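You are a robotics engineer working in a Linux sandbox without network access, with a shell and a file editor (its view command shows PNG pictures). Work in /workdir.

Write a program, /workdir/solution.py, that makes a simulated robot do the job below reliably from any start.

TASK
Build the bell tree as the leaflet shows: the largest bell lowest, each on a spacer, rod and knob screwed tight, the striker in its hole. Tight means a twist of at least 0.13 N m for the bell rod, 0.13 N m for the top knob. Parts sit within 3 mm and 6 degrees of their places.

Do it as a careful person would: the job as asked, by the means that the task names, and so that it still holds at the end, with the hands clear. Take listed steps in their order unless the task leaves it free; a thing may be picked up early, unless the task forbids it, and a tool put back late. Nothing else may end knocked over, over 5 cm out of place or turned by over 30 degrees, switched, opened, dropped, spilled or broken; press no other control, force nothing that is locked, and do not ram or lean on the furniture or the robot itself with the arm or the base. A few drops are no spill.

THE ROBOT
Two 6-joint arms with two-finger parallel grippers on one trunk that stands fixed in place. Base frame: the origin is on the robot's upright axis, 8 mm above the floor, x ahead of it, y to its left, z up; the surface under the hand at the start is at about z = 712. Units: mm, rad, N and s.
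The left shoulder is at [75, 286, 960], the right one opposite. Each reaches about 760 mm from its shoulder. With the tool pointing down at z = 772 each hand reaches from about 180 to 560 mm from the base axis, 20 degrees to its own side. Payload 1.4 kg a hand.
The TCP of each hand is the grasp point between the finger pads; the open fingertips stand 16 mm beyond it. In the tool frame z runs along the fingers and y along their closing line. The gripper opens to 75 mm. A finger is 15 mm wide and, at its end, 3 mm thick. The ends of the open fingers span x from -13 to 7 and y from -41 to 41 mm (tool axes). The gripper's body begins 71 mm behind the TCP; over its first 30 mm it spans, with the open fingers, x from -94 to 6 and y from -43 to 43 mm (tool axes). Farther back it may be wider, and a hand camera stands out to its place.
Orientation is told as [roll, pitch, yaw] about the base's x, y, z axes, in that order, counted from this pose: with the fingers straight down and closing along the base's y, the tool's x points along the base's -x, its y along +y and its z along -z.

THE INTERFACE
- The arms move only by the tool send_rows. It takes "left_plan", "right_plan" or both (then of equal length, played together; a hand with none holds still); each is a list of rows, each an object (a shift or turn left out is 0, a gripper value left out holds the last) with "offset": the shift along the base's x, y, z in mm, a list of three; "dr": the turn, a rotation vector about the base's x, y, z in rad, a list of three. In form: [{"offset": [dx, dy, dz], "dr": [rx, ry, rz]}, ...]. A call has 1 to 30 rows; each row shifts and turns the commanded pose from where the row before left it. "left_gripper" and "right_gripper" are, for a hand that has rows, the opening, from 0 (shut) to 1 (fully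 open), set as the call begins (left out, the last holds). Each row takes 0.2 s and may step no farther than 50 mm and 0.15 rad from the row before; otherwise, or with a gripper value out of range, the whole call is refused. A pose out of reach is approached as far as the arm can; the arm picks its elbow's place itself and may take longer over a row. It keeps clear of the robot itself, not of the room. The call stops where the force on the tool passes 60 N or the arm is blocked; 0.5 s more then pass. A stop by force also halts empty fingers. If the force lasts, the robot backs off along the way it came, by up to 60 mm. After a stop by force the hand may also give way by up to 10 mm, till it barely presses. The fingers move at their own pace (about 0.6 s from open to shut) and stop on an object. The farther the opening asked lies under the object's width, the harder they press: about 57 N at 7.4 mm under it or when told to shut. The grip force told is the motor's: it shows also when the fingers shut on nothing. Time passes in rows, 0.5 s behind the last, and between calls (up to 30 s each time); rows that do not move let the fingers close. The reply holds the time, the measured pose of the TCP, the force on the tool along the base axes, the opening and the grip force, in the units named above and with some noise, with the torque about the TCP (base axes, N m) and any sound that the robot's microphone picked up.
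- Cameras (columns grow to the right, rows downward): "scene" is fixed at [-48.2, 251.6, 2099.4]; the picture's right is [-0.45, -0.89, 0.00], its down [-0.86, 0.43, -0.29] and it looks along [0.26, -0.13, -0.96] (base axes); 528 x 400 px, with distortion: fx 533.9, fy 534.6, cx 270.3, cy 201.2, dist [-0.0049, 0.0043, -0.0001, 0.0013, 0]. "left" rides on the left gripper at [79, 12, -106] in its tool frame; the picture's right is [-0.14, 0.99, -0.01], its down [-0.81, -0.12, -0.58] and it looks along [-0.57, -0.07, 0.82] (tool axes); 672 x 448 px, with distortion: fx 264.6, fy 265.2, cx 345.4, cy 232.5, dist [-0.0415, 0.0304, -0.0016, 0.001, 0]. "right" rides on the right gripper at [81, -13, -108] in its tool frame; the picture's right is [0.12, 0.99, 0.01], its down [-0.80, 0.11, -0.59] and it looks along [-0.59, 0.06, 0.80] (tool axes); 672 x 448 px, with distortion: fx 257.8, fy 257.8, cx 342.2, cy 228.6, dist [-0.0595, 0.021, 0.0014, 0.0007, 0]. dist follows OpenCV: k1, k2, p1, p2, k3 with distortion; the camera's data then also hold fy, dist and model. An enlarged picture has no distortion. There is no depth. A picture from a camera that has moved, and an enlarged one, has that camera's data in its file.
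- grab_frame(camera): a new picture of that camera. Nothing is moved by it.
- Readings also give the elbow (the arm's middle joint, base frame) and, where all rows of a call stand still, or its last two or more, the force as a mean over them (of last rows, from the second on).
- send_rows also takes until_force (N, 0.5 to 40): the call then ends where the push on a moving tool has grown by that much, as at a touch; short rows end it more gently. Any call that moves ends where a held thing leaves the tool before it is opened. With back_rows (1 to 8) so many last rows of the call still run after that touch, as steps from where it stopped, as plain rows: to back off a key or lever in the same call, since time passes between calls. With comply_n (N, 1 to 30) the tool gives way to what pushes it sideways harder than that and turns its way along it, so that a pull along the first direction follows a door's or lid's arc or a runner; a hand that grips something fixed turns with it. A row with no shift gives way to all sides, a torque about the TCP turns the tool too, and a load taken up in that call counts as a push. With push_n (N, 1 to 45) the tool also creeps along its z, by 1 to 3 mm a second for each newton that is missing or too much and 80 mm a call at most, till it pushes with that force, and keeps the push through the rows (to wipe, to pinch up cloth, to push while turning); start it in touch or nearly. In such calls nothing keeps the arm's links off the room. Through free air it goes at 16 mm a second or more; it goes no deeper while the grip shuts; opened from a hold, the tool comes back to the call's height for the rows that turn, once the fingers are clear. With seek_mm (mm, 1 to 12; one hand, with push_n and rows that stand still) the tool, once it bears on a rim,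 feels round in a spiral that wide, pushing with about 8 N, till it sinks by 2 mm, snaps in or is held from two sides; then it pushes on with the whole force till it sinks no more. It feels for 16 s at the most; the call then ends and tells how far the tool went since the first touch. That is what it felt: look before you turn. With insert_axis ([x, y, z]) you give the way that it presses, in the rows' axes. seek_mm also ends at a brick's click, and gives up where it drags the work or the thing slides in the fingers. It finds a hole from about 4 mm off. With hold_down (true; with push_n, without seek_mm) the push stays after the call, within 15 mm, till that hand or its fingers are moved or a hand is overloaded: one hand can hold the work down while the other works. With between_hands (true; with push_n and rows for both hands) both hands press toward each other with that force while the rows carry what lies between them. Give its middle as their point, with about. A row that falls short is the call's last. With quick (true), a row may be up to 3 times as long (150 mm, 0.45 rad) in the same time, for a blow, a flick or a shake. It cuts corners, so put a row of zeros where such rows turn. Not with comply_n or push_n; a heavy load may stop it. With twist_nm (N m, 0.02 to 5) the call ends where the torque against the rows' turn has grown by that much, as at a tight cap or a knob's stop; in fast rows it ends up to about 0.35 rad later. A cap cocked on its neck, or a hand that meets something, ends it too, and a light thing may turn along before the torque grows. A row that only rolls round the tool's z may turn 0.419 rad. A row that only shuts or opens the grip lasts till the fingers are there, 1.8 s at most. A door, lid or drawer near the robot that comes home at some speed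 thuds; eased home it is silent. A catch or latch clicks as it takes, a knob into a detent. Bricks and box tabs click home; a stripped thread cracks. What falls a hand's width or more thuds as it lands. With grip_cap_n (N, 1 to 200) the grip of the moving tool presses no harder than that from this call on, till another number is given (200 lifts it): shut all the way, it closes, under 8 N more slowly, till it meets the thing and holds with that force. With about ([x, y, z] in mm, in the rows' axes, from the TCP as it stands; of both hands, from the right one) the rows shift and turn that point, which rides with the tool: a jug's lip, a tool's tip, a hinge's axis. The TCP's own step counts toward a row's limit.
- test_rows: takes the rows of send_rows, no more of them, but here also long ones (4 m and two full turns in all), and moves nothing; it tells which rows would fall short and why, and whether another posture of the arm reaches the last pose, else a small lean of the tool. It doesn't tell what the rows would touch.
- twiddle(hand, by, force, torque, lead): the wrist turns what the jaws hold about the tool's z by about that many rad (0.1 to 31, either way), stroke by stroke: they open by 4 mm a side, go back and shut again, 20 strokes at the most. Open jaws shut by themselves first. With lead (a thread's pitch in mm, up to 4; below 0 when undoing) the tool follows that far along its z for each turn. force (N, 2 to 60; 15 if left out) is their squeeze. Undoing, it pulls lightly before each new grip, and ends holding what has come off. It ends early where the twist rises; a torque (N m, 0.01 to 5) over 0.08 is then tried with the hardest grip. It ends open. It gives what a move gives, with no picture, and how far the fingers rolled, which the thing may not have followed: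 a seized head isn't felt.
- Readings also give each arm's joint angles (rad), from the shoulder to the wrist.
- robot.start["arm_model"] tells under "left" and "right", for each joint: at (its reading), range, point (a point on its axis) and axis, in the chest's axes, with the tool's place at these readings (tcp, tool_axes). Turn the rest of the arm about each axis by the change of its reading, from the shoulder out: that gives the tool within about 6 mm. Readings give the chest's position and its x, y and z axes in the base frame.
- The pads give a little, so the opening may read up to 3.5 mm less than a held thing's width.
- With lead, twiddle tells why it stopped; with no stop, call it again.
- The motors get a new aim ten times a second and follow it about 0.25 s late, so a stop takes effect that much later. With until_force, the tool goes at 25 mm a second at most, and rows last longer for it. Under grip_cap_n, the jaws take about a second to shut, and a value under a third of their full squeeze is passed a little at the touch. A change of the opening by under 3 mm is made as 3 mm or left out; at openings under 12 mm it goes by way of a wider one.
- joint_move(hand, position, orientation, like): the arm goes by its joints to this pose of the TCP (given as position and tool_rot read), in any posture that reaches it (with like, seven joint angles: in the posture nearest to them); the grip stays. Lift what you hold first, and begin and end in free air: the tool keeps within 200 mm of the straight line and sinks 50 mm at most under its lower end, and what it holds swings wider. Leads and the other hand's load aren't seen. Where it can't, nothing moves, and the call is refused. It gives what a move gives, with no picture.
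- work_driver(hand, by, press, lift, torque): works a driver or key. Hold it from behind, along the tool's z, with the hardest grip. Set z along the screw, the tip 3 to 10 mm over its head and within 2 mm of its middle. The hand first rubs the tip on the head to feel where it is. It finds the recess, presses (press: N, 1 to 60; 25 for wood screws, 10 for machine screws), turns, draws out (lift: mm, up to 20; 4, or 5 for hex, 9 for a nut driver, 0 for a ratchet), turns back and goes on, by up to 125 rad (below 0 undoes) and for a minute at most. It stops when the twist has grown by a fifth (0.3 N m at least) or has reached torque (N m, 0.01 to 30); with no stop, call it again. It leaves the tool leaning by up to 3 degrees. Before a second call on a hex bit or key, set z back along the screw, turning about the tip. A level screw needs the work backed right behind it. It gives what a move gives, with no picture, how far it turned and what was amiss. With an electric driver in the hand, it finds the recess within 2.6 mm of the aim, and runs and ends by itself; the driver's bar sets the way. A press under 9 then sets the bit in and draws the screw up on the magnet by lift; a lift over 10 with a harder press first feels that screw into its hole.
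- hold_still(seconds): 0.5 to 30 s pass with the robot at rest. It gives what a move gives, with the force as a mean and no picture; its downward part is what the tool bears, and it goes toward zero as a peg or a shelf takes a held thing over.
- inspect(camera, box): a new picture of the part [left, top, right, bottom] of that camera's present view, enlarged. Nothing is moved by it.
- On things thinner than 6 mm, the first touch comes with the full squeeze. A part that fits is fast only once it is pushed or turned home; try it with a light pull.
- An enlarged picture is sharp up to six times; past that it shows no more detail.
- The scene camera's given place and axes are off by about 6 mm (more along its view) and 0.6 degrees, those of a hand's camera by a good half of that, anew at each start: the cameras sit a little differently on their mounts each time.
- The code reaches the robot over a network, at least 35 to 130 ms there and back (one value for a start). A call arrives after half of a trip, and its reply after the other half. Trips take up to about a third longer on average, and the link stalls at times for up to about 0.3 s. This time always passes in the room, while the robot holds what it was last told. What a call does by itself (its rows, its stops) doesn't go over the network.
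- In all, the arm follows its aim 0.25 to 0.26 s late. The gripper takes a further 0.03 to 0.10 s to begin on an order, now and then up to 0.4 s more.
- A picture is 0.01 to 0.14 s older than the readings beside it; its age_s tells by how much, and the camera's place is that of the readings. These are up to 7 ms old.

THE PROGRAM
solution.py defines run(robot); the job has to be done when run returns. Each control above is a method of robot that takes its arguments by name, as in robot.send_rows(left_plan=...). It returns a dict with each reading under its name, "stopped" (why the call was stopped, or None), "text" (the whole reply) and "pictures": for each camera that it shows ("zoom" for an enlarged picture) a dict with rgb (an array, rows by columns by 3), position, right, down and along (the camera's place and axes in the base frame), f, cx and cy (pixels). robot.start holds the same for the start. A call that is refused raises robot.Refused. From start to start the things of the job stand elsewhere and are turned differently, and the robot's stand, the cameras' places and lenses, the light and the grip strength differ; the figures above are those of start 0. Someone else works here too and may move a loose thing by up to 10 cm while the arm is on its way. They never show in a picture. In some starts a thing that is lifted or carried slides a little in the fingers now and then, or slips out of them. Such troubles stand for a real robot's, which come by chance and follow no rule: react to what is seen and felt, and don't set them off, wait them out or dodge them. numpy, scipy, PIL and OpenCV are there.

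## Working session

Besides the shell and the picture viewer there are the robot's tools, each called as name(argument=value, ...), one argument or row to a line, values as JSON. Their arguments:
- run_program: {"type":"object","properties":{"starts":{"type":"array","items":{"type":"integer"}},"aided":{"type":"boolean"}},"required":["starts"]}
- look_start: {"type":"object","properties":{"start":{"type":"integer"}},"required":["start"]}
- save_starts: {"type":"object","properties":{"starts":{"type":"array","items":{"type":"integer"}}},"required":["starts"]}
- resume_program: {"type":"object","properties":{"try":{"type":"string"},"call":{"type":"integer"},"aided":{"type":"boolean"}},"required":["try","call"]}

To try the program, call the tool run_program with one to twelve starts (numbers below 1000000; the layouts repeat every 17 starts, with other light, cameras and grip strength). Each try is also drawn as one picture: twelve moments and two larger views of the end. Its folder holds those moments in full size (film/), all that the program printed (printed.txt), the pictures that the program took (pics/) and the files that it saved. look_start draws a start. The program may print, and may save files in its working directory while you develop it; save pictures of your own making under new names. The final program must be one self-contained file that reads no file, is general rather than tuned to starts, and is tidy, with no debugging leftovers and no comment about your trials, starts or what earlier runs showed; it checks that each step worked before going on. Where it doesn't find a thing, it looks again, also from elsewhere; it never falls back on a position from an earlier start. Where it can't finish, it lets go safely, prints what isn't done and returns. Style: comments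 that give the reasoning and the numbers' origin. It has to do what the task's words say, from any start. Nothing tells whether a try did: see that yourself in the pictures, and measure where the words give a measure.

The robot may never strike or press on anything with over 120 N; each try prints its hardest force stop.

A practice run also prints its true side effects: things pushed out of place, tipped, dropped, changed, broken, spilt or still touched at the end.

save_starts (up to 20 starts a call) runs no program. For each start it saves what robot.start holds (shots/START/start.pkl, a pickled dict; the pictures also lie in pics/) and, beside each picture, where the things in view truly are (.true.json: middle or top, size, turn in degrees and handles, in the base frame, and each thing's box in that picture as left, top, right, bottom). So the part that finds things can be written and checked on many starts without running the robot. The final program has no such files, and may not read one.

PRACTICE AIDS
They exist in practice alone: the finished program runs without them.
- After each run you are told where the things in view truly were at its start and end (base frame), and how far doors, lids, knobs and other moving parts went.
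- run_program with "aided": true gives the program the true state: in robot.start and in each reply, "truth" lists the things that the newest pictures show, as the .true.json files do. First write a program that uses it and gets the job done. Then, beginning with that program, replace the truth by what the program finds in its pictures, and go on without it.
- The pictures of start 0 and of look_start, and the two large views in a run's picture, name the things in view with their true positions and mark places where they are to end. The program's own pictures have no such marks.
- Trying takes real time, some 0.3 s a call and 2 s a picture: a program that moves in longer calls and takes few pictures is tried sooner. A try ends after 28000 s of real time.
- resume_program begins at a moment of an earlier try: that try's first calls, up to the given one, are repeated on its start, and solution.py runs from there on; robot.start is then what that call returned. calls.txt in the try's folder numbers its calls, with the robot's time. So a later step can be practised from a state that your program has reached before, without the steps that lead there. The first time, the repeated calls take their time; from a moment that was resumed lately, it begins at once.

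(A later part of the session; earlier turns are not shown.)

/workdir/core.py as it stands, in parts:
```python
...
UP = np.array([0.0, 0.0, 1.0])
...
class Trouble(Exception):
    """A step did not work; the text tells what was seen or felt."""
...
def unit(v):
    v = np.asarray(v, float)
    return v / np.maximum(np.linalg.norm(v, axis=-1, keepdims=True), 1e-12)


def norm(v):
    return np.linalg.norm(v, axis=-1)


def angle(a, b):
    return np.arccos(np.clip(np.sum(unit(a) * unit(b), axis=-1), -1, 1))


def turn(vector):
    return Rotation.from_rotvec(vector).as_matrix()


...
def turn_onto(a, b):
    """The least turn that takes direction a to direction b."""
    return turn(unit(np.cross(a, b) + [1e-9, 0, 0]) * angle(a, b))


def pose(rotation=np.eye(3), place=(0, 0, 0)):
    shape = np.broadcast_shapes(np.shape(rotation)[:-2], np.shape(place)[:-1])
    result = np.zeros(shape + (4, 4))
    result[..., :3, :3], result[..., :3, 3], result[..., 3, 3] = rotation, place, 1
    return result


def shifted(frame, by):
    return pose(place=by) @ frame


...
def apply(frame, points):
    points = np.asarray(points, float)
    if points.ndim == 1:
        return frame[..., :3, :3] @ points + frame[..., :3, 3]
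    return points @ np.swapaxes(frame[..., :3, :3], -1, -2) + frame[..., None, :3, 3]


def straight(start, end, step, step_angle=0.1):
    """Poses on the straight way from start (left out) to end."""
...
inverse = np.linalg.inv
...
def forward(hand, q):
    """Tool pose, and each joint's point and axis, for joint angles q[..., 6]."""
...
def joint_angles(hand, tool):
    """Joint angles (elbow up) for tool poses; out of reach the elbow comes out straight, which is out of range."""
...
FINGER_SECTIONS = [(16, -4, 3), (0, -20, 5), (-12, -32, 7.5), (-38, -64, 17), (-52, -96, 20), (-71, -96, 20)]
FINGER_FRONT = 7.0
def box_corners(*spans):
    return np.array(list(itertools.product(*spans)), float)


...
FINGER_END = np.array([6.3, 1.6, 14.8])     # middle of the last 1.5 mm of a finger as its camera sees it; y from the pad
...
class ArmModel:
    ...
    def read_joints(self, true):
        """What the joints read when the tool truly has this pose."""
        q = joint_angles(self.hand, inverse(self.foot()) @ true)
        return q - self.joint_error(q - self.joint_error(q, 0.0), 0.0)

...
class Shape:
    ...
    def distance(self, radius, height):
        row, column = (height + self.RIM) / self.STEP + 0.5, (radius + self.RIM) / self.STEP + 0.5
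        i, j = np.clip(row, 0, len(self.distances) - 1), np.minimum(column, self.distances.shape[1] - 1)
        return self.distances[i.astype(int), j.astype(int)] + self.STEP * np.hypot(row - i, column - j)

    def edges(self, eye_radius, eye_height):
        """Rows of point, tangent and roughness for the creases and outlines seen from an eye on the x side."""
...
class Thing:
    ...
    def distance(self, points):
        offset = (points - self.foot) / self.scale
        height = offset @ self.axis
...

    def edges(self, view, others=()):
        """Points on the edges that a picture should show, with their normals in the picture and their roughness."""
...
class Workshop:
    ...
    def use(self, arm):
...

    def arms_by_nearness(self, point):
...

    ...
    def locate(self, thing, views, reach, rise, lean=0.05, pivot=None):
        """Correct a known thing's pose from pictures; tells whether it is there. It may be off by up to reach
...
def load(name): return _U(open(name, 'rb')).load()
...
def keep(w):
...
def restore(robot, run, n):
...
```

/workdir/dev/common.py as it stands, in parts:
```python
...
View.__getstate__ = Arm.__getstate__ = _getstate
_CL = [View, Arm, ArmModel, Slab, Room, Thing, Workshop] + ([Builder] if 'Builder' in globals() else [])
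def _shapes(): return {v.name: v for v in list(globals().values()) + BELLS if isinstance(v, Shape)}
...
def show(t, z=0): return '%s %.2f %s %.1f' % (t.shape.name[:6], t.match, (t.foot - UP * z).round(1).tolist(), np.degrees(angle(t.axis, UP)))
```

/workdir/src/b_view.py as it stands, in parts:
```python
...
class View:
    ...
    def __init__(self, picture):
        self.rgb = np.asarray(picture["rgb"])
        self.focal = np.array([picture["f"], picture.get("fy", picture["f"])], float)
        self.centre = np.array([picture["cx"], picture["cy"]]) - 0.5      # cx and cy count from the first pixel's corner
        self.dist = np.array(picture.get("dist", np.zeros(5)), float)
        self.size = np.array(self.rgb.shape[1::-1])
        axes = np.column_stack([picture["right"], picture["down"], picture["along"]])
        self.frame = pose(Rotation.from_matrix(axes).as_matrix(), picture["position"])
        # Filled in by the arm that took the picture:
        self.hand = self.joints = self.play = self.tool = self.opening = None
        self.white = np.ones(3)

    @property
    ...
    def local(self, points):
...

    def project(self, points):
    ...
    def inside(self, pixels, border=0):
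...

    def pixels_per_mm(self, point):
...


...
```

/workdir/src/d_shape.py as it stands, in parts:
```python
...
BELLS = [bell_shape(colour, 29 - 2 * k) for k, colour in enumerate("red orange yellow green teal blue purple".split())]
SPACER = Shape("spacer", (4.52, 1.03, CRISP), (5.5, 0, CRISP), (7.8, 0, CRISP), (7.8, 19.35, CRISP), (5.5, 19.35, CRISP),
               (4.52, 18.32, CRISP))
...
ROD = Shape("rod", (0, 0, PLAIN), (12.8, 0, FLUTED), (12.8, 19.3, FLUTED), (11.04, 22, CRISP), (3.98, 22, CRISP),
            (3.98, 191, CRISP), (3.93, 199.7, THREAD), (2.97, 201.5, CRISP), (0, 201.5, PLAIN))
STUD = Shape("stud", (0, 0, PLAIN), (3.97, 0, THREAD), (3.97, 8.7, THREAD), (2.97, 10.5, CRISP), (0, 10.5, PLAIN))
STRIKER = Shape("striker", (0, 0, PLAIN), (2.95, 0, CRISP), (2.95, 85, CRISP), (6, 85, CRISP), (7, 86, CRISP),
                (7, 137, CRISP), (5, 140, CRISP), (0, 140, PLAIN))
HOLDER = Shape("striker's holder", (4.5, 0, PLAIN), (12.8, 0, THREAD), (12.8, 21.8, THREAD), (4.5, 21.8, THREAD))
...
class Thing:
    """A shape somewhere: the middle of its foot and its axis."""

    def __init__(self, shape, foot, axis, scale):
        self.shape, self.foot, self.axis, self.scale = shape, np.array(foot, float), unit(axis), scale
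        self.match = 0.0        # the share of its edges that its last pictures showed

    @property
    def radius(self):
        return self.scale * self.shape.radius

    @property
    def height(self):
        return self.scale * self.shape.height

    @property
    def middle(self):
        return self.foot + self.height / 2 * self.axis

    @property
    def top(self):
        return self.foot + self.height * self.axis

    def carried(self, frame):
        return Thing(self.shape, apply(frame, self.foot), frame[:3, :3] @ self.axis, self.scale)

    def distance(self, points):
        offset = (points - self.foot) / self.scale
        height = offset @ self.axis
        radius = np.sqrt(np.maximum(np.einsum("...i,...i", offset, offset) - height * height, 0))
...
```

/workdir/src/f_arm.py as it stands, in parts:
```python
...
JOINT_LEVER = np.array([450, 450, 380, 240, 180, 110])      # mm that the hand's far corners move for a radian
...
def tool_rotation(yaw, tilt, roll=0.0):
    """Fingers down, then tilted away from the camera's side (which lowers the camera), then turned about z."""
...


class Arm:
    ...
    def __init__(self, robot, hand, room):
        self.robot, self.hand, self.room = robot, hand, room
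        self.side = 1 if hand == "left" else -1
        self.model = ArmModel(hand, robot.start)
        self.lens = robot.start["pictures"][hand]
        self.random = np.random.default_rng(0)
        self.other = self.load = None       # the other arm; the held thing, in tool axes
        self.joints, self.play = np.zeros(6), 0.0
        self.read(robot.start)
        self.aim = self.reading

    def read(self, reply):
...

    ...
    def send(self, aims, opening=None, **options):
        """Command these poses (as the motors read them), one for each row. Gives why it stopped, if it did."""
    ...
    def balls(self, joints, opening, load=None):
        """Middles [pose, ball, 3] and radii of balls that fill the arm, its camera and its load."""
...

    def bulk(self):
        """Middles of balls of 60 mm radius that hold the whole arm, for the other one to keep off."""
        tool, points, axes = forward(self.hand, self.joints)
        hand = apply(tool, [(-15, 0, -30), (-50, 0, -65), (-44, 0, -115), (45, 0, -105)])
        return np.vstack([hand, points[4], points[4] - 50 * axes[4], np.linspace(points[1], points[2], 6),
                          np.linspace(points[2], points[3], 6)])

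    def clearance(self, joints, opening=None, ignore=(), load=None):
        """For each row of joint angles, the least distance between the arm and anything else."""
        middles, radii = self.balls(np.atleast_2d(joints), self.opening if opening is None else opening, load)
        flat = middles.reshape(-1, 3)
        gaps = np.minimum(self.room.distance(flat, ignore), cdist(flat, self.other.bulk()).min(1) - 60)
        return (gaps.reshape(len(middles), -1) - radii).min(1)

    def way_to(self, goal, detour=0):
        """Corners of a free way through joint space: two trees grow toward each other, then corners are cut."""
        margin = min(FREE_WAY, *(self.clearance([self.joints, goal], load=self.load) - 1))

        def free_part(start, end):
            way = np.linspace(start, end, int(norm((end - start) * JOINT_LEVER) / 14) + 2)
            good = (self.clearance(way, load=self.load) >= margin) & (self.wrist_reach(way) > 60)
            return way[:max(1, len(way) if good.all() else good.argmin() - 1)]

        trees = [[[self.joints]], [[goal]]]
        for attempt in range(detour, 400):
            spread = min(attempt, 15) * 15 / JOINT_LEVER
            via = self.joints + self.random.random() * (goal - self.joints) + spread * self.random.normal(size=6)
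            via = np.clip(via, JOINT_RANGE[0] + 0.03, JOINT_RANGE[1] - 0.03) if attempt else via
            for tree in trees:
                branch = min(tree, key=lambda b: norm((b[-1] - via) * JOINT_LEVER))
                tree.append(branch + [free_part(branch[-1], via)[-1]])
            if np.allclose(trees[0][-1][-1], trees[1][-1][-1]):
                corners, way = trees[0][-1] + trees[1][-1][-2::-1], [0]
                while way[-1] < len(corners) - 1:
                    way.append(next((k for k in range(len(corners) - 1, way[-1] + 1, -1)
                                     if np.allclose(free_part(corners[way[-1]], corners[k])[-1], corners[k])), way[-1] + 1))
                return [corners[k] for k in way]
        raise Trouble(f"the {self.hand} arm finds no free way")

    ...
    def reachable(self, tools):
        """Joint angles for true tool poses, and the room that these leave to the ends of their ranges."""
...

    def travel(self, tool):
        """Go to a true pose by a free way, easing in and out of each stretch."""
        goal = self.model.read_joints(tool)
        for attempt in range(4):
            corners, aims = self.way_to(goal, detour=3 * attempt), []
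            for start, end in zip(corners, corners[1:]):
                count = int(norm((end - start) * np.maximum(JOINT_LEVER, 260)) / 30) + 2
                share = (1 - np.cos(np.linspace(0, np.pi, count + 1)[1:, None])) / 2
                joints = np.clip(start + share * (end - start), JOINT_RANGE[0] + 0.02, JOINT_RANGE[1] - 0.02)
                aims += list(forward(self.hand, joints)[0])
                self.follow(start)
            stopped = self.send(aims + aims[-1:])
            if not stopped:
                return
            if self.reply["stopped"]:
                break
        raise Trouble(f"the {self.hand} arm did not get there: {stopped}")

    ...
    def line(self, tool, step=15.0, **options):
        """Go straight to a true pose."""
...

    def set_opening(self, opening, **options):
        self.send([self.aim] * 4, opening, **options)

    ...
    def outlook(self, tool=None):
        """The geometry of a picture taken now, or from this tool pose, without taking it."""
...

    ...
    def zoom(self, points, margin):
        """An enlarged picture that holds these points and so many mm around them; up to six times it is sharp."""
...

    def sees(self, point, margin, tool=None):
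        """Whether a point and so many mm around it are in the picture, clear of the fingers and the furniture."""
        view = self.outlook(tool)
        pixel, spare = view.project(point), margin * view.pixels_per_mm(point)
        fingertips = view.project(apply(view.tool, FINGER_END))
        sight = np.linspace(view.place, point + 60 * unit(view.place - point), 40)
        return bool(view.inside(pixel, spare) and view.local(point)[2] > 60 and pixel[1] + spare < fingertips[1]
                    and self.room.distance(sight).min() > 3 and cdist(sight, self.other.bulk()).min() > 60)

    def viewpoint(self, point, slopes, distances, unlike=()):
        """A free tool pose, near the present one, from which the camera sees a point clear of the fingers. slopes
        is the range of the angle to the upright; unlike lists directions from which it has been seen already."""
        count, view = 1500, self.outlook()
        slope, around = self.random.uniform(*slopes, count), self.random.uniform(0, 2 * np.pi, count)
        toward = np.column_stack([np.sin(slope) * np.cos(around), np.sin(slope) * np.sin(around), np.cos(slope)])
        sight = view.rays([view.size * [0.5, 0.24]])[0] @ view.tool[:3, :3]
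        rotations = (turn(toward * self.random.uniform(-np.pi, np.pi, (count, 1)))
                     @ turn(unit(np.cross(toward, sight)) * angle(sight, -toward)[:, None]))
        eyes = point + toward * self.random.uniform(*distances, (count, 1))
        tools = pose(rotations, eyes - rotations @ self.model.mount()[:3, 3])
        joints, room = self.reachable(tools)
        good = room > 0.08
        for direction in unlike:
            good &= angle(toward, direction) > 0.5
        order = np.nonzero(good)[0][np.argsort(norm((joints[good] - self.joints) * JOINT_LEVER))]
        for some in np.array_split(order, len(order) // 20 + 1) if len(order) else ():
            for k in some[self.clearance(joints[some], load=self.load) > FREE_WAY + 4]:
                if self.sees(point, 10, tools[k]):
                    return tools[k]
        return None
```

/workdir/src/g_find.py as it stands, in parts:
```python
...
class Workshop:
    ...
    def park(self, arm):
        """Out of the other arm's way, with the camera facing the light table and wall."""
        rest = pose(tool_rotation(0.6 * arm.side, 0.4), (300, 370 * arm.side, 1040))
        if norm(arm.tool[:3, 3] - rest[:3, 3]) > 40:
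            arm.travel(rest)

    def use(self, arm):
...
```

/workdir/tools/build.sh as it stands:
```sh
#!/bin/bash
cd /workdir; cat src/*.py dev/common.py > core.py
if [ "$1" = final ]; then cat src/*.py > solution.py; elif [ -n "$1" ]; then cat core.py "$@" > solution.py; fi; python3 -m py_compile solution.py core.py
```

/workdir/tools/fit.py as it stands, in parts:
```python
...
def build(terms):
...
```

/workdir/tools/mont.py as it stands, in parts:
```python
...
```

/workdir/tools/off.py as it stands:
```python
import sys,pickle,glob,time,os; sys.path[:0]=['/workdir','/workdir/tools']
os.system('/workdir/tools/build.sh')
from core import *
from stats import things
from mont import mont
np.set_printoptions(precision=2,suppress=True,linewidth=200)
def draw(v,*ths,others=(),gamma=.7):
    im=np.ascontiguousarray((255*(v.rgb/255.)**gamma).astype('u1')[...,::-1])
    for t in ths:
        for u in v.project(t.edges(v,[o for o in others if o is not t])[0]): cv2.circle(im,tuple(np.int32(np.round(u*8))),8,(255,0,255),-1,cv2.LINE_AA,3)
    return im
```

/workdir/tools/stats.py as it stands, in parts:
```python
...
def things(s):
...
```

resume_program(
  try="016_start13",
  call=155,
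)

```text
start 13: the program ran to its end; ended at 467 s after 60 calls; force stops 0; side effects: none; picture: runs/017_start13/film.png
truly, at the start (base frame, mm): red banded bell middle [448.0, 248.0, 747.0], turned -92.0 degrees; wooden spacer middle [266.0, -353.0, 748.0], turned -98.0 degrees; orange banded bell middle [271.0, -32.0, 747.0], turned 124.0 degrees; wooden spacer middle [304.0, -185.0, 748.0], turned -86.0 degrees; yellow banded bell middle [528.0, 398.0, 741.0], turned -16.0 degrees; wooden spacer middle [336.0, -134.0, 748.0], turned 132.0 degrees; green banded bell middle [414.0, 400.0, 742.0], turned -154.0 degrees; wooden spacer middle [301.0, -104.0, 748.0], turned -93.0 degrees; teal banded bell middle [593.0, -56.0, 740.0], turned -161.0 degrees; wooden spacer middle [539.0, -247.0, 748.0], turned -145.0 degrees; blue banded bell middle [386.0, 73.0, 747.0], turned -127.0 degrees; wooden spacer middle [488.0, -257.0, 748.0], turned 67.0 degrees; purple banded bell middle [631.0, 275.0, 734.0], turned -132.0 degrees; bell striker middle [517.0, -329.0, 806.0], turned -92.0 degrees; bell rod middle [496.0, -217.0, 836.0], turned 78.0 degrees; top knob middle [312.0, 64.0, 749.0], turned 105.0 degrees
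truly, at the end (base frame, mm): red banded bell middle [448.0, 248.0, 747.0], turned -92.0 degrees; orange banded bell middle [271.0, -32.0, 747.0], turned 124.0 degrees; wooden spacer middle [304.0, -185.0, 748.0], turned -86.0 degrees; yellow banded bell middle [528.0, 398.0, 741.0], turned -16.0 degrees; wooden spacer middle [336.0, -134.0, 748.0], turned 132.0 degrees; green banded bell middle [414.0, 400.0, 742.0], turned -154.0 degrees; wooden spacer middle [301.0, -104.0, 748.0], turned -93.0 degrees; teal banded bell middle [593.0, -56.0, 740.0], turned -161.0 degrees; wooden spacer middle [539.0, -247.0, 748.0], turned -145.0 degrees; blue banded bell middle [386.0, 73.0, 747.0], turned -127.0 degrees; wooden spacer middle [488.0, -257.0, 748.0], turned 67.0 degrees; purple banded bell middle [631.0, 275.0, 734.0], turned -132.0 degrees; bell rod middle [496.0, -217.0, 836.0], turned 78.0 degrees; top knob middle [312.0, 64.0, 749.0], turned 105.0 degrees; bell tree base middle [467.0, -44.0, 755.0], turned -92.0 degrees; bell tree work board middle [419.0, -33.0, 742.0], turned -92.0 degrees
0 -0.2,-2.0,2.0  -0.1,0.1,-0.2  0.3,0.7,-2.0  0.6,-0.0,-2.1  0.4,0.2,-1.3  |  -0.2,-0.2,0.3  -0.3,-0.6,-1.1  -0.7,-0.4,-1.4  0.0,-1.7,-1.4
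1 -1.2,-2.1,1.3  1.4,0.1,1.8  1.3,-0.1,-1.5  -0.5,0.5,-2.5  -0.1,0.2,-1.5  |  -0.3,0.1,0.9  0.1,0.7,-0.5  -0.4,-0.1,-1.2  0.5,-0.1,0.4
2 0.4,-1.1,-0.2  0.1,-0.5,-0.1  0.1,-0.5,-0.1  0.1,-0.5,-0.1  -0.2,0.0,-0.1  |  0.9,0.8,3.5  -0.0,0.6,2.1  0.3,1.0,1.9  0.4,1.2,3.5
3 -0.6,-1.8,3.9  0.4,-0.7,1.5  0.2,-0.2,-0.0  -0.3,0.2,0.6  -0.1,-0.5,-1.4  |  -0.3,0.5,-1.7  0.0,-1.4,-2.4  -0.2,-0.5,-2.2  0.1,-0.3,-0.7
4 -0.7,-2.0,3.0  0.4,-0.7,1.6  -0.3,0.7,2.5  -0.6,-0.8,-2.8  0.0,0.0,-0.6  |  -0.2,-0.6,0.3  0.5,-0.6,0.4  0.2,-0.0,0.6  0.7,-0.2,0.3
5 -1.7,-2.2,3.6  0.5,-1.4,1.8  -0.2,-0.1,-1.5  -0.4,0.3,1.8  0.3,-0.4,0.9  |  0.4,-0.5,1.8  0.4,-0.4,1.8  0.3,-0.6,1.9  0.9,-0.0,1.6
```

```bash
cd /workdir && python3 - <<'EOF'
import re
p='src/f_arm.py'; s=open(p).read()
s=s.replace('''    def bulk(self):
        """Middles of balls of 60 mm radius that hold the whole arm, for the other one to keep off."""
        tool, points, axes = forward(self.hand, self.joints)
''','''    def bulk(self, joints=None):
        """Middles of balls of 60 mm radius that hold the whole arm, for the other one to keep off."""
        tool, points, axes = forward(self.hand, self.joints if joints is None else joints)
''')
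s=s.replace('''    def clearance(self, joints, opening=None, ignore=(), load=None):
        """For each row of joint angles, the least distance between the arm and anything else."""
        middles, radii = self.balls(np.atleast_2d(joints), self.opening if opening is None else opening, load)
        flat = middles.reshape(-1, 3)
        gaps = np.minimum(self.room.distance(flat, ignore), cdist(flat, self.other.bulk()).min(1) - 60)
        return (gaps.reshape(len(middles), -1) - radii).min(1)
''','''    def gaps(self, middles, radii, other, ignore=()):
        flat = middles.reshape(-1, 3)
        gaps = np.minimum(self.room.distance(flat, ignore), cdist(flat, other).min(1) - 60)
        return gaps.reshape(len(middles), -1) - radii

    def clearance(self, joints):
        """For each row of joint angles, the least distance between the arm with its load and anything else."""
        return self.gaps(*self.balls(np.atleast_2d(joints), self.opening, self.load), self.other.bulk()).min(1)

    def elbow_room(self, joints, opening, ignore):
        """The like for slow work at a thing, with the other arm at rest. Room counts in full at the fingertips,
        which the camera guides, and less at the thick parts far from them."""
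        middles, radii = self.balls(np.atleast_2d(joints), opening)
        gaps = self.gaps(middles, radii, self.other.bulk(self.other.model.read_joints(self.other.rest)), ignore)
        return (gaps / np.interp(radii, (2, 20), (1, 2.5))).min(1)
''')
s=s.replace(", load=self.load)",")")
s=s.replace('''        self.joints, self.play = np.zeros(6), 0.0
''','''        self.rest = pose(tool_rotation(0.6 * self.side, 0.4), (300, 370 * self.side, 1040))
        self.joints, self.play = np.zeros(6), 0.0
''')
s=s.replace('''    def set_opening(self, opening, **options):''','''    def settle(self, tool, sideways, height, point=(0, 0, 0), tries=6):
        """Friction leaves the joints off their aim: shift the aim till a point of the tool is within these limits."""
        for _ in range(tries):
            miss = apply(tool, point) - apply(self.tool, point)
            if norm(miss[:2]) < sideways and abs(miss[2]) < height:
                return True
            missing = self.model.read_joints(tool) - self.model.read_joints(self.tool)
            lead = np.clip(joint_angles(self.hand, self.aim) - self.joints + 0.7 * missing, missing - 0.02, missing + 0.02)
            self.send([forward(self.hand, self.joints + lead)[0]] * 2)
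        return False

    def set_opening(self, opening, **options):''')
old=s[s.index("    def sees(self"):s.index("    def viewpoint(self")]
s=s.replace(old,'''    def sees(self, point, margin, tool=None):
        """Whether a point and so many mm around it are in the picture, clear of the fingers and the furniture."""
        view = self.outlook(tool)
        pixel, spare = view.project(point), margin * view.pixels_per_mm(point)
        fingertips = view.project(apply(view.tool, FINGER_END))
        sight = np.linspace(view.place, point + 60 * unit(view.place - point), 40)
        return bool(view.inside(pixel, spare) and view.local(point)[2] > 60 and pixel[1] + spare < fingertips[1]
                    and self.room.distance(sight).min() > 3 and cdist(sight, self.other.bulk()).min() > 60)

''')
open(p,'w').write(s)
p='src/g_find.py'; s=open(p).read()
s=s.replace('''        rest = pose(tool_rotation(0.6 * arm.side, 0.4), (300, 370 * arm.side, 1040))
        if norm(arm.tool[:3, 3] - rest[:3, 3]) > 40:
            arm.travel(rest)
''','''        if norm((arm.joints - arm.model.read_joints(arm.rest)) * JOINT_LEVER) > 25:
            arm.travel(arm.rest)
''').replace('''        """Out of the other arm's way, with the camera facing the light table and wall."""
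''','')
open(p,'w').write(s)
p='src/b_view.py'; s=open(p).read()
s=s.replace("        self.white = np.ones(3)\n","")
open(p,'w').write(s)
EOF
cat > tools/offw.py <<'EOF'
from off import *
def loadw(run,n):
    return load('/workdir/runs/%s/st%d.pkl'%(run,n))
EOF
cat > /tmp/t1.py <<'EOF'
import sys; sys.path.insert(0,'/workdir/tools')
from offw import *
w=loadw('016_start13',155)
for a in w.arms:
  for P in [(330,330,1010),(360,300,1000),(330,360,1040)]:
    for stud in [(480,-27),(350,80),(350,-100),(560,80),(560,-100)]:
        p=np.array(P)*[1,a.side,1]; d=np.r_[stud,0]-p
        for tilt in (.8,1.0):
            T=pose(tool_rotation(np.arctan2(d[1],d[0])+.35*a.side,tilt),p); q,r=a.reachable(T)
            print(a.hand,P,stud,tilt,q.round(2),'%.2f'%r,[a.sees(np.r_[stud,z],15,T) for z in (765,860,960,990)],'%.0f'%a.clearance(q)[0],'%.0f'%norm(a.outlook(T).place-np.r_[stud,765]))
  break
EOF
python3 /tmp/t1.py
```

```text
left (330, 330, 1010) (480, -27) 0.8 [ 0.4  -0.24  2.01  1.07  0.73  1.13] 0.46 [True, True, False, False] 25 577
left (330, 330, 1010) (480, -27) 1.0 [ 0.51 -0.27  2.12  1.    0.95  1.21] 0.35 [True, True, True, False] 25 565
left (330, 330, 1010) (350, 80) 0.8 [ 0.41 -0.04  1.83  1.39  0.79  1.6 ] 0.15 [True, True, False, False] 25 459
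left (330, 330, 1010) (350, 80) 1.0 [0.52 0.01 1.87 1.46 0.98 1.79] 0.07 [True, True, True, False] 25 445
left (330, 330, 1010) (350, -100) 0.8 [ 0.41 -0.02  1.81  1.42  0.79  1.64] 0.11 [True, True, False, False] 25 616
left (330, 330, 1010) (350, -100) 1.0 [0.52 0.04 1.84 1.51 0.97 1.84] 0.03 [True, True, True, False] 25 605
left (330, 330, 1010) (560, 80) 0.8 [ 0.33 -0.42  2.17  0.81  0.54  0.67] 0.73 [True, True, False, False] 25 535
left (330, 330, 1010) (560, 80) 1.0 [ 0.43 -0.53  2.33  0.62  0.73  0.65] 0.57 [True, True, True, False] 25 522
left (330, 330, 1010) (560, -100) 0.8 [ 0.38 -0.29  2.06  0.99  0.7   1.  ] 0.54 [True, True, False, False] 25 668
left (330, 330, 1010) (560, -100) 1.0 [ 0.5  -0.34  2.18  0.88  0.91  1.04] 0.39 [True, True, True, False] 25 658
left (360, 300, 1000) (480, -27) 0.8 [ 0.25 -0.17  2.02  0.92  0.7   1.  ] 0.60 [True, True, False, False] 25 538
left (360, 300, 1000) (480, -27) 1.0 [ 0.35 -0.23  2.14  0.79  0.91  1.03] 0.39 [True, True, False, False] 25 526
left (360, 300, 1000) (350, 80) 0.8 [0.28 0.06 1.77 1.33 0.79 1.58] 0.20 [True, True, False, False] 25 429
left (360, 300, 1000) (350, 80) 1.0 [0.37 0.11 1.8  1.39 0.99 1.74] 0.14 [True, True, True, False] 25 414
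left (360, 300, 1000) (350, -100) 0.8 [0.28 0.05 1.78 1.31 0.79 1.55] 0.22 [True, True, False, False] 25 584
left (360, 300, 1000) (350, -100) 1.0 [0.37 0.09 1.82 1.36 0.99 1.71] 0.17 [True, True, False, False] 25 573
left (360, 300, 1000) (560, 80) 0.8 [ 0.16 -0.35  2.18  0.66  0.45  0.52] 0.85 [True, True, False, False] 25 493
left (360, 300, 1000) (560, 80) 1.0 [ 0.24 -0.47  2.37  0.42  0.6   0.49] 0.68 [True, True, True, False] 25 480
left (360, 300, 1000) (560, -100) 0.8 [ 0.23 -0.23  2.07  0.83  0.64  0.85] 0.66 [True, True, False, False] 25 627
left (360, 300, 1000) (560, -100) 1.0 [ 0.33 -0.31  2.22  0.65  0.84  0.85] 0.46 [True, True, False, False] 25 617
left (330, 360, 1040) (480, -27) 0.8 [ 0.51 -0.13  1.8   1.31  0.77  1.32] 0.22 [True, True, False, False] 25 615
left (330, 360, 1040) (480, -27) 1.0 [ 0.62 -0.13  1.88  1.3   0.98  1.44] 0.24 [True, True, True, True] 25 603
left (330, 360, 1040) (350, 80) 0.8 [0.51 0.05 1.62 1.61 0.78 1.74] -0.08 [True, True, False, False] 25 501
left (330, 360, 1040) (350, 80) 1.0 [0.61 0.11 1.65 1.72 0.95 1.95] -0.18 [True, True, True, True] 22 486
left (330, 360, 1040) (350, -100) 0.8 [0.51 0.07 1.6  1.64 0.78 1.78] -0.10 [True, True, False, False] 25 656
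left (330, 360, 1040) (350, -100) 1.0 [0.61 0.14 1.63 1.75 0.94 1.99] -0.22 [True, True, True, True] 20 644
left (330, 360, 1040) (560, 80) 0.8 [ 0.46 -0.31  1.97  1.02  0.64  0.87] 0.51 [True, True, False, False] 25 569
left (330, 360, 1040) (560, 80) 1.0 [ 0.58 -0.39  2.11  0.87  0.85  0.88] 0.45 [True, True, True, True] 25 556
left (330, 360, 1040) (560, -100) 0.8 [ 0.5  -0.19  1.85  1.22  0.74  1.18] 0.32 [True, True, False, False] 25 704
left (330, 360, 1040) (560, -100) 1.0 [ 0.61 -0.22  1.95  1.16  0.96  1.27] 0.34 [True, True, True, True] 25 694
```

```bash
cd /workdir && python3 - <<'EOF'
p='src/d_shape.py'; s=open(p).read()
s=s.replace('''    def carried(self, frame):
''','''    @property
    def lying(self):
        return abs(self.axis[2]) < 0.6

    @property
    def upward(self):
        """The way off the face on which it rests."""
        return UP if self.lying else np.sign(self.axis[2]) * self.axis

    def lowest(self, direction):
        along = self.axis @ direction
        return self.foot @ direction + self.scale * (self.shape.outline @ [-np.sqrt(max(1 - along ** 2, 0)), along]).min()

    def carried(self, frame):
''')
open(p,'w').write(s)
p='src/f_arm.py'; s=open(p).read()
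s=s.replace('''    def travel(self, tool):
        """Go to a true pose by a free way, easing in and out of each stretch."""
        goal = self.model.read_joints(tool)
''','''    def travel(self, tool, opening=None):
        """Go to a true pose by a free way, easing in and out of each stretch."""
        goal = self.model.read_joints(tool)
        self.opening = max(self.opening, opening or 0)
''').replace("stopped = self.send(aims + aims[-1:])\n","stopped = self.send(aims + aims[-1:], opening)\n")
open(p,'w').write(s)
EOF
cat > src/h_hands.py <<'EOF'


# ------------------------------------------------------ gripping and carrying

PAD = np.array([0.0, 0.0, 8.0])     # the middle of the pads' flat ends, which is put on a part's axis
FINGERTIP_CORNERS = box_corners((FINGER_FRONT, FINGER_SECTIONS[0][1]), [0], [FINGER_SECTIONS[0][0]])
YAWS = np.radians(np.arange(-180, 180, 7.5))
TILTS = np.radians(np.arange(0, 101, 5))
SIDE_ON = np.radians(62)            # tilted this far, a rod through the pads passes by the gripper's body
APPROACH = 50.0


def grip_width(thing):
    return 2 * thing.scale * {ROD: 4.0, STRIKER: 7.0}.get(thing.shape, thing.shape.radius)


def grasp_pose(thing, rotation):
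    """Tool poses, turned like this, with the pads on a thing's sides and the fingertips just off the ground."""
    side_on = angle(rotation[..., 2], -thing.axis) > SIDE_ON
    level = {ROD: np.where(side_on, 90, thing.height - 35), STRIKER: 100 * thing.scale}.get(thing.shape, 10)
    tool = pose(rotation, thing.foot + np.multiply.outer(level, thing.axis) - rotation @ PAD)
    # Only the lower 9 mm of a bell are upright, so there the fingers have to go right down.
    spare = 1.5 if thing.shape in BELLS or thing.lying else 4.0
    low = (apply(tool, FINGERTIP_CORNERS) @ thing.upward).min(-1) - thing.lowest(thing.upward)
    return shifted(tool, np.multiply.outer(np.maximum(spare - low, 0), thing.upward))


def carry_pose(load, goal, rotation):
    """Tool poses, turned as nearly as can be like this, that bring a held thing to its goal."""
    now = rotation @ load.axis
    rotation = turn(unit(np.cross(now, goal.axis)) * angle(now, goal.axis)[..., None]) @ rotation
    return pose(rotation, goal.foot - rotation @ load.foot)


def ease(joints, room):
    """How good a posture is: up to 1 for room in the joints, less with the wrist far from straight."""
    return np.minimum(room / 0.2, 1) - 0.15 * np.abs(joints[..., 4:]).sum(-1) - 99 * (room < 0.06)


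class Handling(Workshop):
    """Takes parts and brings them somewhere."""

    def plan_carry(self, arm, load, goals):
        """The best tool rotation with which to take a held thing through these goals, and its merit."""
        rotations = turn(YAWS[:, None] * goals[0].axis) @ turn_onto(load.axis, goals[0].axis)
        joints, room = arm.reachable(np.array([carry_pose(load, goal, rotations) for goal in goals]))
        merit = ease(joints, room).min(0)
        ignore = [thing for thing in self.room.things if norm((thing.foot - goals[-1].foot)[:2]) < 10]
        for k in np.argsort(-merit)[:np.count_nonzero(merit > -9)]:
            if arm.elbow_room(joints[:, k], grip_width(load) + 10, ignore).min() > 3:
                return rotations[k], merit[k]
        return None, -99

    def plan_grasp(self, thing, goals):
        """The arm, tool rotation and opening that serve best both to take a thing and to bring it to its goals."""
        best, best_merit = None, -9
        turned_round = Thing(thing.shape, thing.top, -thing.axis, thing.scale)
        ways = [thing, turned_round] if thing.shape is SPACER and thing.lying else [thing]
        for (far, arm), way, tilt in itertools.product(enumerate(self.arms_by_nearness(thing.foot)), ways, TILTS):
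            level = unit(np.cross(UP, way.axis) + [0, 1e-6, 0])
            rotations = np.column_stack([np.cross(level, way.axis), level, way.axis]) @ tool_rotation(YAWS, tilt)
            tools = grasp_pose(way, rotations[np.abs(rotations[..., 1] @ way.upward) < 0.01])
            joints, room = arm.reachable(np.array([shifted(tools, up * way.upward) for up in (5, 25, APPROACH)]))
            merit = ease(joints, room).min(0) - 0.6 * far - abs(tilt - (1.13 if thing.shape is ROD else 0.45))
            if merit.max() + 4 < best_merit:
                continue
            merit += self.plan_carry(arm, way.carried(inverse(tools[merit.argmax()])), goals)[1]
            for spare, price in ((12, 0), (7, 0.8)):
                some = np.nonzero(merit + 3 - price > best_merit)[0]
                if len(some):
                    opening = grip_width(thing) + spare
                    gap = arm.elbow_room(joints[:, some].reshape(-1, 6), opening, [thing]).reshape(3, -1).min(0)
                    total = merit[some] - price + 0.6 * np.minimum(gap, 5) - 99 * (gap < 1)
                    if total.max() > best_merit:
                        best, best_merit = (arm, way, tools[some[total.argmax()], :3, :3], opening), total.max()
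        return best

    def look_at(self, arm, thing, reach, rise, lean=0.04):
        """Correct a thing's pose by one enlarged picture, from where the hand is."""
        pivot = np.clip((apply(arm.tool, PAD) - thing.foot) @ thing.axis, 10, thing.height - 10)
        view = arm.zoom([thing.foot, thing.top], thing.radius + reach)
        return self.locate(thing, [view], reach, rise, lean, pivot)

    def pick(self, thing, goals):
        """Take a thing up; gives the arm that holds it."""
        plan = self.plan_grasp(thing, goals)
        if plan is None:
            raise Trouble(f"no hand can get at the {thing.shape.name}")
        arm, way, rotation, opening = plan
        thing.foot, thing.axis = way.foot, way.axis
        self.use(arm).travel(shifted(grasp_pose(thing, rotation), APPROACH * thing.upward), opening)
        print(arm.hand, 'tilt %.0f' % np.degrees(angle(rotation[:, 2], -thing.axis)), show(thing))
        if not self.look_at(arm, thing, 8, 3):
            raise Trouble(f"the {thing.shape.name} is no longer where it was")
        print(' pre', show(thing))
        tool = grasp_pose(thing, rotation)
        arm.line(shifted(tool, 24 * thing.upward))
        arm.settle(shifted(tool, 24 * thing.upward), 1.5, 6)
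        arm.line(tool, 6)
        self.look_at(arm, thing, 4, 2.5)
        print(' at', show(thing))
        tool = grasp_pose(thing, rotation)
        arm.settle(tool, 1.2, 1.2, PAD)
        print(' miss', (arm.tool - tool)[:3, 3], arm.force)
        arm.set_opening(0, grip_cap_n=30)
        print(' open', arm.opening, arm.reply[arm.hand + '_grasp_force'], grip_width(thing))
        arm.load = thing.carried(inverse(arm.tool))
        self.room.things.remove(thing)
        arm.line(shifted(arm.tool, APPROACH * thing.upward), 10)
        return arm
EOF
sed -i "s/\[Builder\] if 'Builder' in globals() else \[\]/[globals()[n] for n in ('Handling','Builder') if n in globals()]/" dev/common.py
cat >> dev/common.py <<'EOF'
def upgrade(w):
    w.__class__ = globals().get('Builder', Handling)
    for a in w.arms:
        if not hasattr(a, 'rest'): a.rest = pose(tool_rotation(0.6 * a.side, 0.4), (300, 370 * a.side, 1040))
    return w
def find(w, shape): return [t for t in w.room.things if t.shape is shape]
EOF
cat > /tmp/t1.py <<'EOF'
import sys; sys.path.insert(0,'/workdir/tools')
from offw import *
w=upgrade(loadw('016_start13',155))
for t in w.room.things:
    if t.shape in (HOLDER,STUD): continue
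    hs=(50,0) if t.shape is ROD else (230,150)
    goals=[Thing(t.shape,w.stud.foot+h*UP,UP,w.scale) for h in hs]
    if t.shape is STRIKER: goals=[Thing(t.shape,w.hole.foot+h*UP,UP,w.scale) for h in (30,-15)]
    t0=time.time(); p=w.plan_grasp(t,goals)
    if p is None: print(show(t),None); continue
    a,way,R,op=p; q,r=a.reachable(grasp_pose(way,R)); R2,m=w.plan_carry(a,way.carried(inverse(grasp_pose(way,R))),goals)
    print(show(t),a.hand,'t %.0f'%np.degrees(angle(R[:,2],-way.axis)),q,'op %.0f'%op,'gap %.1f'%a.elbow_room(a.reachable(shifted(grasp_pose(way,R),5*way.upward))[0],op,[t])[0],'%.2f'%m,'%.2fs'%(time.time()-t0))
EOF
python3 /tmp/t1.py
```

```text
red be 0.92 [455.4, 254.4, 741.1] 0.5 left t 35 [-0.13  0.53  2.27 -0.25  0.01  0.03] op 68 gap 7.5 1.00 0.08s
orange 0.84 [282.4, -28.2, 740.1] 0.4 right t 30 [ 0.87  0.42  2.4  -0.15 -0.01  0.07] op 65 gap 6.7 0.99 0.08s
yellow 0.92 [532.4, 403.2, 736.4] 20.5 left t 35 [ 0.33  0.82  1.72  0.11  0.33 -0.08] op 61 gap 5.6 1.00 0.07s
green  0.88 [418.5, 402.2, 736.1] 23.1 left t 35 [ 0.45  0.57  2.22 -0.08  0.34 -0.1 ] op 57 gap 5.2 1.00 0.07s
blue b 0.94 [395.3, 78.4, 740.6] 0.4 left t 35 [-0.61  0.53  2.25 -0.23  0.01  0.01] op 49 gap 7.0 1.00 0.07s
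teal b 0.82 [602.7, -47.9, 736.5] 21.0 right t 55 [ 0.39  1.14  1.08  0.36 -0.07  0.2 ] op 53 gap 5.8 0.99 0.06s
purple 0.89 [637.8, 284.9, 729.1] 0.4 left t 35 [-0.05  1.06  1.26  0.23 -0.03 -0.01] op 45 gap 9.5 1.00 0.07s
rod 0.90 [511.7, -211.5, 741.2] 0.6 right t 65 [ 0.14  0.46  2.45 -0.85 -0.1   0.03] op 20 gap 10.0 0.98 0.11s
strike 0.00 [535.7, -321.7, 740.6] 0.0 right t 25 [-0.06  0.64  1.56  0.57 -0.    0.03] op 26 gap 10.0 1.00 0.08s
knob 0.81 [321.5, 67.5, 738.9] 0.3 left t 35 [-0.76  0.41  2.48 -0.34 -0.01 -0.03] op 37 gap 7.8 1.00 0.07s
spacer 0.85 [504.9, -250.6, 741.6] 0.5 right t 50 [-0.07  0.67  2.14 -0.29 -0.57 -0.51] op 27 gap 4.3 0.99 0.17s
spacer 0.86 [554.7, -240.6, 741.6] 2.1 None
spacer 0.81 [282.4, -349.4, 741.1] 0.5 right t 30 [-0.06  0.13  2.8  -0.09  0.42  0.87] op 27 gap 5.7 0.99 0.07s
spacer 0.86 [313.7, -101.2, 741.6] 0.9 right t 30 [ 0.65  0.35  2.5  -0.15 -0.01  0.05] op 27 gap 10.0 0.99 0.08s
spacer 0.84 [317.9, -181.5, 741.1] 0.3 right t 30 [ 0.41  0.25  2.67 -0.24 -0.03  0.02] op 27 gap 7.9 0.99 0.08s
spacer 0.84 [349.3, -129.7, 741.6] 0.3 right t 30 [ 0.52  0.38  2.45 -0.14  0.01  0.09] op 27 gap 10.0 0.99 0.08s
spacer 0.88 [476.7, -352.0, 740.6] 0.6 right t 35 [-0.15  0.57  2.16 -0.13 -0.03 -0.01] op 27 gap 5.8 0.99 0.08s
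```

```bash
cd /workdir && cat >> dev/common.py <<'EOF'
def draw(v,*ths,others=(),gamma=.7):
    im=np.ascontiguousarray((255*(v.rgb/255.)**gamma).astype('u1')[...,::-1])
    for t in ths:
        for u in v.project(t.edges(v,[o for o in others if o is not t])[0]): cv2.circle(im,tuple(np.int32(np.round(u*8))),8,(255,0,255),-1,cv2.LINE_AA,3)
    return im
_k=[0]
_bf=best_fit
def best_fit(thing, views, reach, rise, lean, pivot, others=()):
    f=_bf(thing, views, reach, rise, lean, pivot, others)
    if _k[0] >= 0:
        _k[0]+=1; im=draw(views[0],f,others=others); cv2.putText(im,'%s %.2f'%(f.shape.name,f.match),(5,40),0,.7,(0,255,255),2); cv2.imwrite('fit%03d.jpg'%_k[0],im)
    return f
EOF
cat > tools/off.py <<'EOF'
import sys,pickle,glob,time,os; sys.path[:0]=['/workdir','/workdir/tools']
os.system('/workdir/tools/build.sh')
from core import *
import core; core._k[0]=-1
from stats import things
from mont import mont
np.set_printoptions(precision=2,suppress=True,linewidth=200)
EOF
cat > dev/e4.py <<'EOF'
def run(robot):
    w,robot=restore(robot,'016_start13',155); upgrade(w)
    rod=find(w,ROD)[0]
    goals=[Thing(ROD,w.stud.foot+h*UP,UP,w.scale) for h in (32,0)]
    a=w.pick(rod,goals)
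    held=a.load.carried(a.tool); print(show(held)); w.locate(held,[a.zoom([held.foot,held.foot+70*held.axis],18)],5,3,.04,10); print(show(held))
    a.load=held.carried(inverse(a.tool)); print(a.load.foot,a.load.axis)
    R,m=w.plan_carry(a,a.load,goals)
    a.travel(shifted(carry_pose(a.load,goals[0],R),20*UP)); a.line(carry_pose(a.load,goals[0],R))
    held=a.load.carried(a.tool); v=a.zoom([w.stud.foot,held.foot+40*UP],16)
    print(show(held)); w.locate(held,[v],5,2,.02,10); print(show(held))
    print(show(w.stud)); w.locate(w.stud,[v],5,2,.002); print(show(w.stud))
    keep(w)
EOF
tools/build.sh dev/e4.py
```

```text
(no output)
```

resume_program(
  try="016_start13",
  call=155,
)

```text
start 13: the program ran to its end; ended at 385 s after 16 calls; force stops 0; side effects: bell rod is still touched; picture: runs/018_start13/film.png
truly, at the start (base frame, mm): red banded bell middle [448.0, 248.0, 747.0], turned -92.0 degrees; wooden spacer middle [266.0, -353.0, 748.0], turned -98.0 degrees; orange banded bell middle [271.0, -32.0, 747.0], turned 124.0 degrees; wooden spacer middle [304.0, -185.0, 748.0], turned -86.0 degrees; yellow banded bell middle [528.0, 398.0, 741.0], turned -16.0 degrees; wooden spacer middle [336.0, -134.0, 748.0], turned 132.0 degrees; green banded bell middle [414.0, 400.0, 742.0], turned -154.0 degrees; wooden spacer middle [301.0, -104.0, 748.0], turned -93.0 degrees; teal banded bell middle [593.0, -56.0, 740.0], turned -161.0 degrees; wooden spacer middle [539.0, -247.0, 748.0], turned -145.0 degrees; blue banded bell middle [386.0, 73.0, 747.0], turned -127.0 degrees; wooden spacer middle [488.0, -257.0, 748.0], turned 67.0 degrees; purple banded bell middle [631.0, 275.0, 734.0], turned -132.0 degrees; bell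 striker middle [517.0, -329.0, 806.0], turned -92.0 degrees; bell rod middle [496.0, -217.0, 836.0], turned 78.0 degrees; top knob middle [312.0, 64.0, 749.0], turned 105.0 degrees
truly, at the end (base frame, mm): wooden spacer middle [458.0, -358.0, 748.0], turned -11.0 degrees; red banded bell middle [448.0, 248.0, 747.0], turned -92.0 degrees; wooden spacer middle [266.0, -353.0, 748.0], turned -98.0 degrees; orange banded bell middle [271.0, -32.0, 747.0], turned 124.0 degrees; wooden spacer middle [304.0, -185.0, 748.0], turned -86.0 degrees; yellow banded bell middle [528.0, 398.0, 741.0], turned -16.0 degrees; wooden spacer middle [336.0, -134.0, 748.0], turned 132.0 degrees; green banded bell middle [414.0, 400.0, 742.0], turned -154.0 degrees; wooden spacer middle [301.0, -104.0, 748.0], turned -93.0 degrees; teal banded bell middle [593.0, -56.0, 740.0], turned -161.0 degrees; wooden spacer middle [539.0, -247.0, 748.0], turned -145.0 degrees; blue banded bell middle [386.0, 73.0, 747.0], turned -127.0 degrees; wooden spacer middle [488.0, -257.0, 748.0], turned 67.0 degrees; purple banded bell middle [631.0, 275.0, 734.0], turned -132.0 degrees; bell striker middle [517.0, -329.0, 806.0], turned -92.0 degrees; bell rod middle [460.0, -42.0, 878.0], turned 99.0 degrees
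right tilt 65 rod 0.90 [511.7, -211.5, 741.2] 0.6
 pre rod 0.77 [513.7, -210.1, 745.0] 2.2
 at rod 0.54 [513.7, -210.1, 745.0] 2.2
 miss [ 0.25 -0.54 -0.67] [-0.2 -0.1  0.3]
 open 7.0 44.2 7.752425336714532
rod 0.00 [505.9, -211.8, 782.9] 4.4
rod 0.17 [505.9, -211.8, 782.9] 4.4
[81.65 -0.31 42.48] [-0.92  0.   -0.38]
rod 0.00 [473.0, -33.0, 789.6] 2.1
rod 0.11 [473.0, -33.0, 789.6] 2.1
stud 0.86 [479.3, -27.0, 766.5] 0.0
stud 0.17 [479.3, -27.0, 766.5] 0.0
== state 171 t 24
```

```bash
cd /workdir && python3 tools/mont.py my/m.png 3 560 runs/018_start13/fit*.jpg $(ls runs/018_start13/film/* | tail -1); ls runs/018_start13/film
```

```text
00_355s.png
01_355s.png
02_355s.png
03_375s.png
04_375s.png
05_375s.png
06_375s.png
07_375s.png
08_375s.png
09_385s.png
10_385s.png
11_385s.png
```

View /workdir/my/m.png

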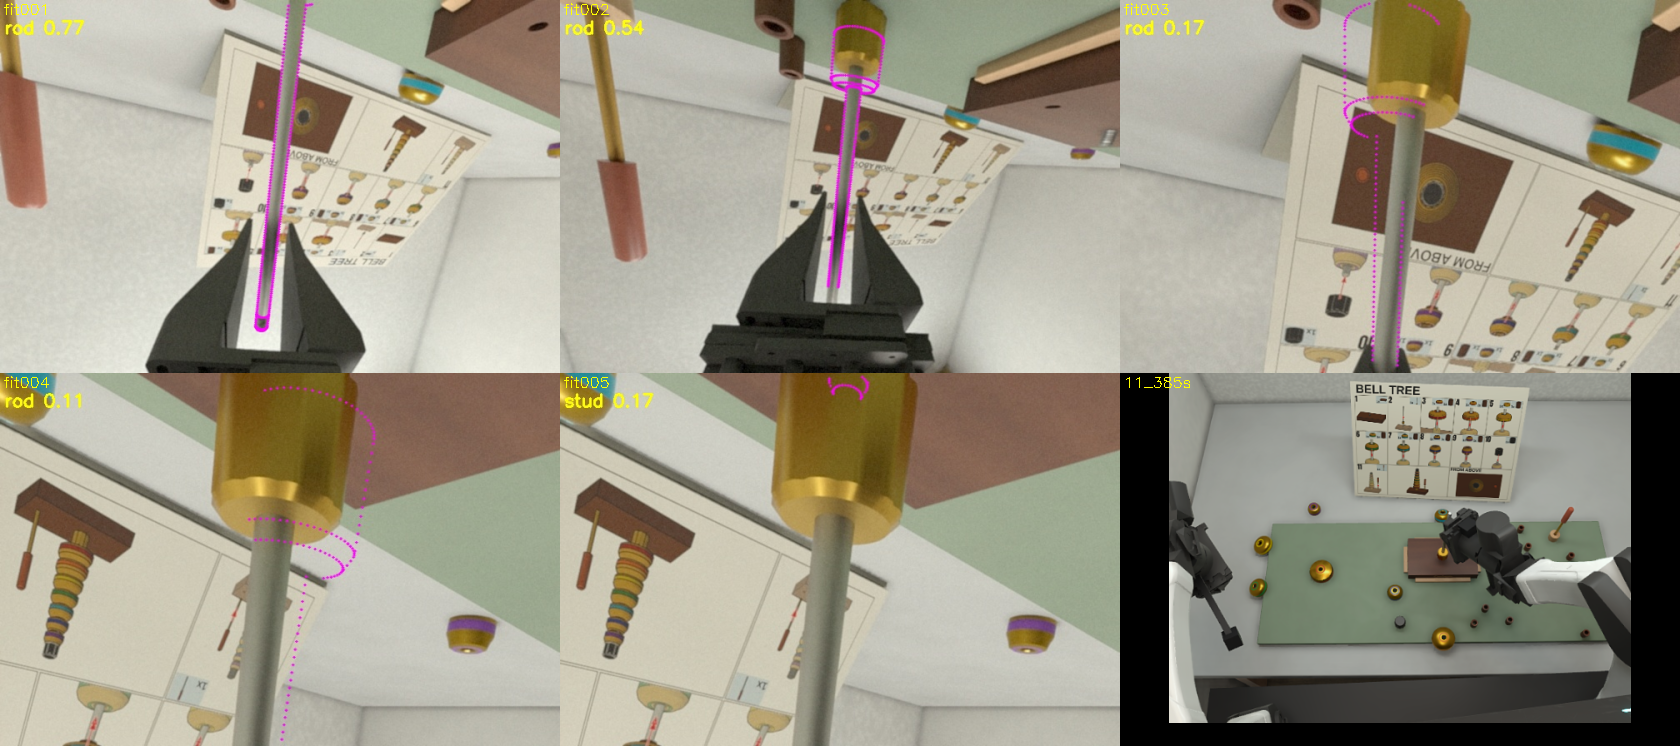

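```bash
cd /workdir && ls runs/018_start13/pics | tail; python3 - <<'EOF'
import cv2,glob
f=sorted(glob.glob('/workdir/runs/018_start13/pics/*zoom.png'))[-4]
im=cv2.imread(f); print(f,im.shape)
a=cv2.resize(im[0:150,200:450],None,fx=4,fy=4,interpolation=cv2.INTER_CUBIC)
cv2.imwrite('/workdir/my/m.png',a)
EOF
tail -17 runs/018_start13/calls.txt | cut -c1-150
```

```text
189_zoom.json
189_zoom.png
193_zoom.json
193_zoom.png
198_zoom.json
198_zoom.png
203_zoom.json
203_zoom.png
206_zoom.json
206_zoom.png
/workdir/runs/018_start13/pics/193_zoom.png (448, 672, 3)
155 355.0 s inspect
156 361.8 s send_rows
157 368.3 s send_rows
158 369.6 s send_rows
159 369.7 s inspect
160 372.1 s send_rows
161 373.1 s send_rows
162 374.6 s send_rows
163 374.7 s inspect
164 376.3 s send_rows
165 377.2 s send_rows
166 379.0 s send_rows
167 380.7 s send_rows
168 380.8 s inspect
169 384.4 s send_rows
170 385.4 s send_rows
171 385.4 s inspect
```

View /workdir/my/m.png

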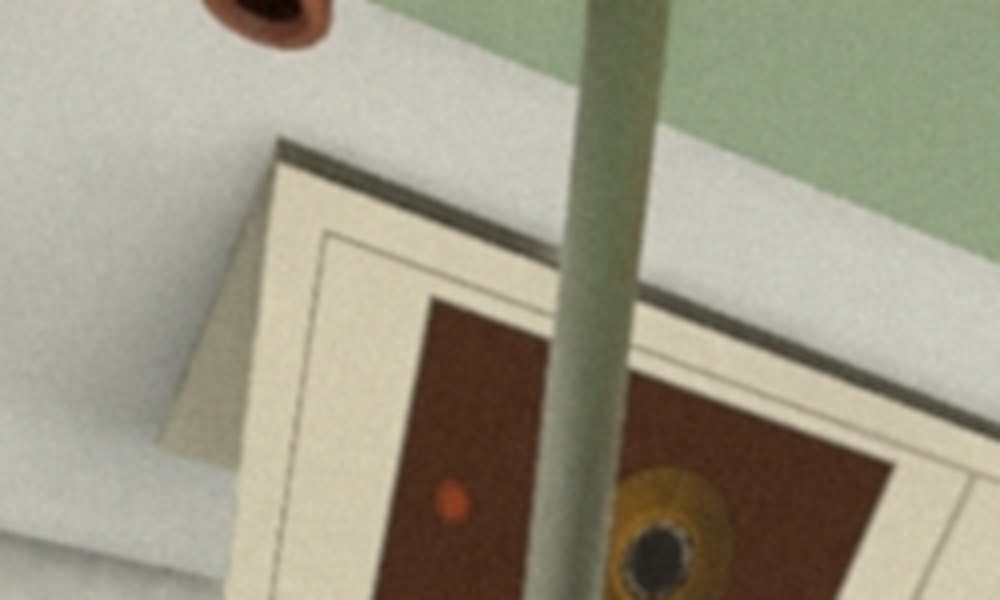

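```bash
cd /workdir && cat runs/018_start13/pics/198_zoom.json; python3 - <<'EOF'
import cv2,glob
im=cv2.imread('/workdir/runs/018_start13/pics/198_zoom.png')
a=cv2.resize(im[0:130,220:420],None,fx=3,fy=3,interpolation=cv2.INTER_CUBIC)
b=cv2.imread('/workdir/runs/018_start13/film/11_385s.png'); print(b.shape)
b=cv2.resize(b[120:250,420:620],None,fx=3,fy=3,interpolation=cv2.INTER_CUBIC)
cv2.imwrite('/workdir/my/m.png',cv2.hconcat([a,b]))
EOF
```

```text
{"position": [376.5, -252.5, 801.3], "right": [-0.3033, 0.952, -0.0416], "down": [-0.2325, -0.0315, 0.9721], "along": [0.9241, 0.3046, 0.2309], "f": 261.4, "cx": 357.1, "cy": 274.5, "age_s": 0.039}(400, 640, 3)
```

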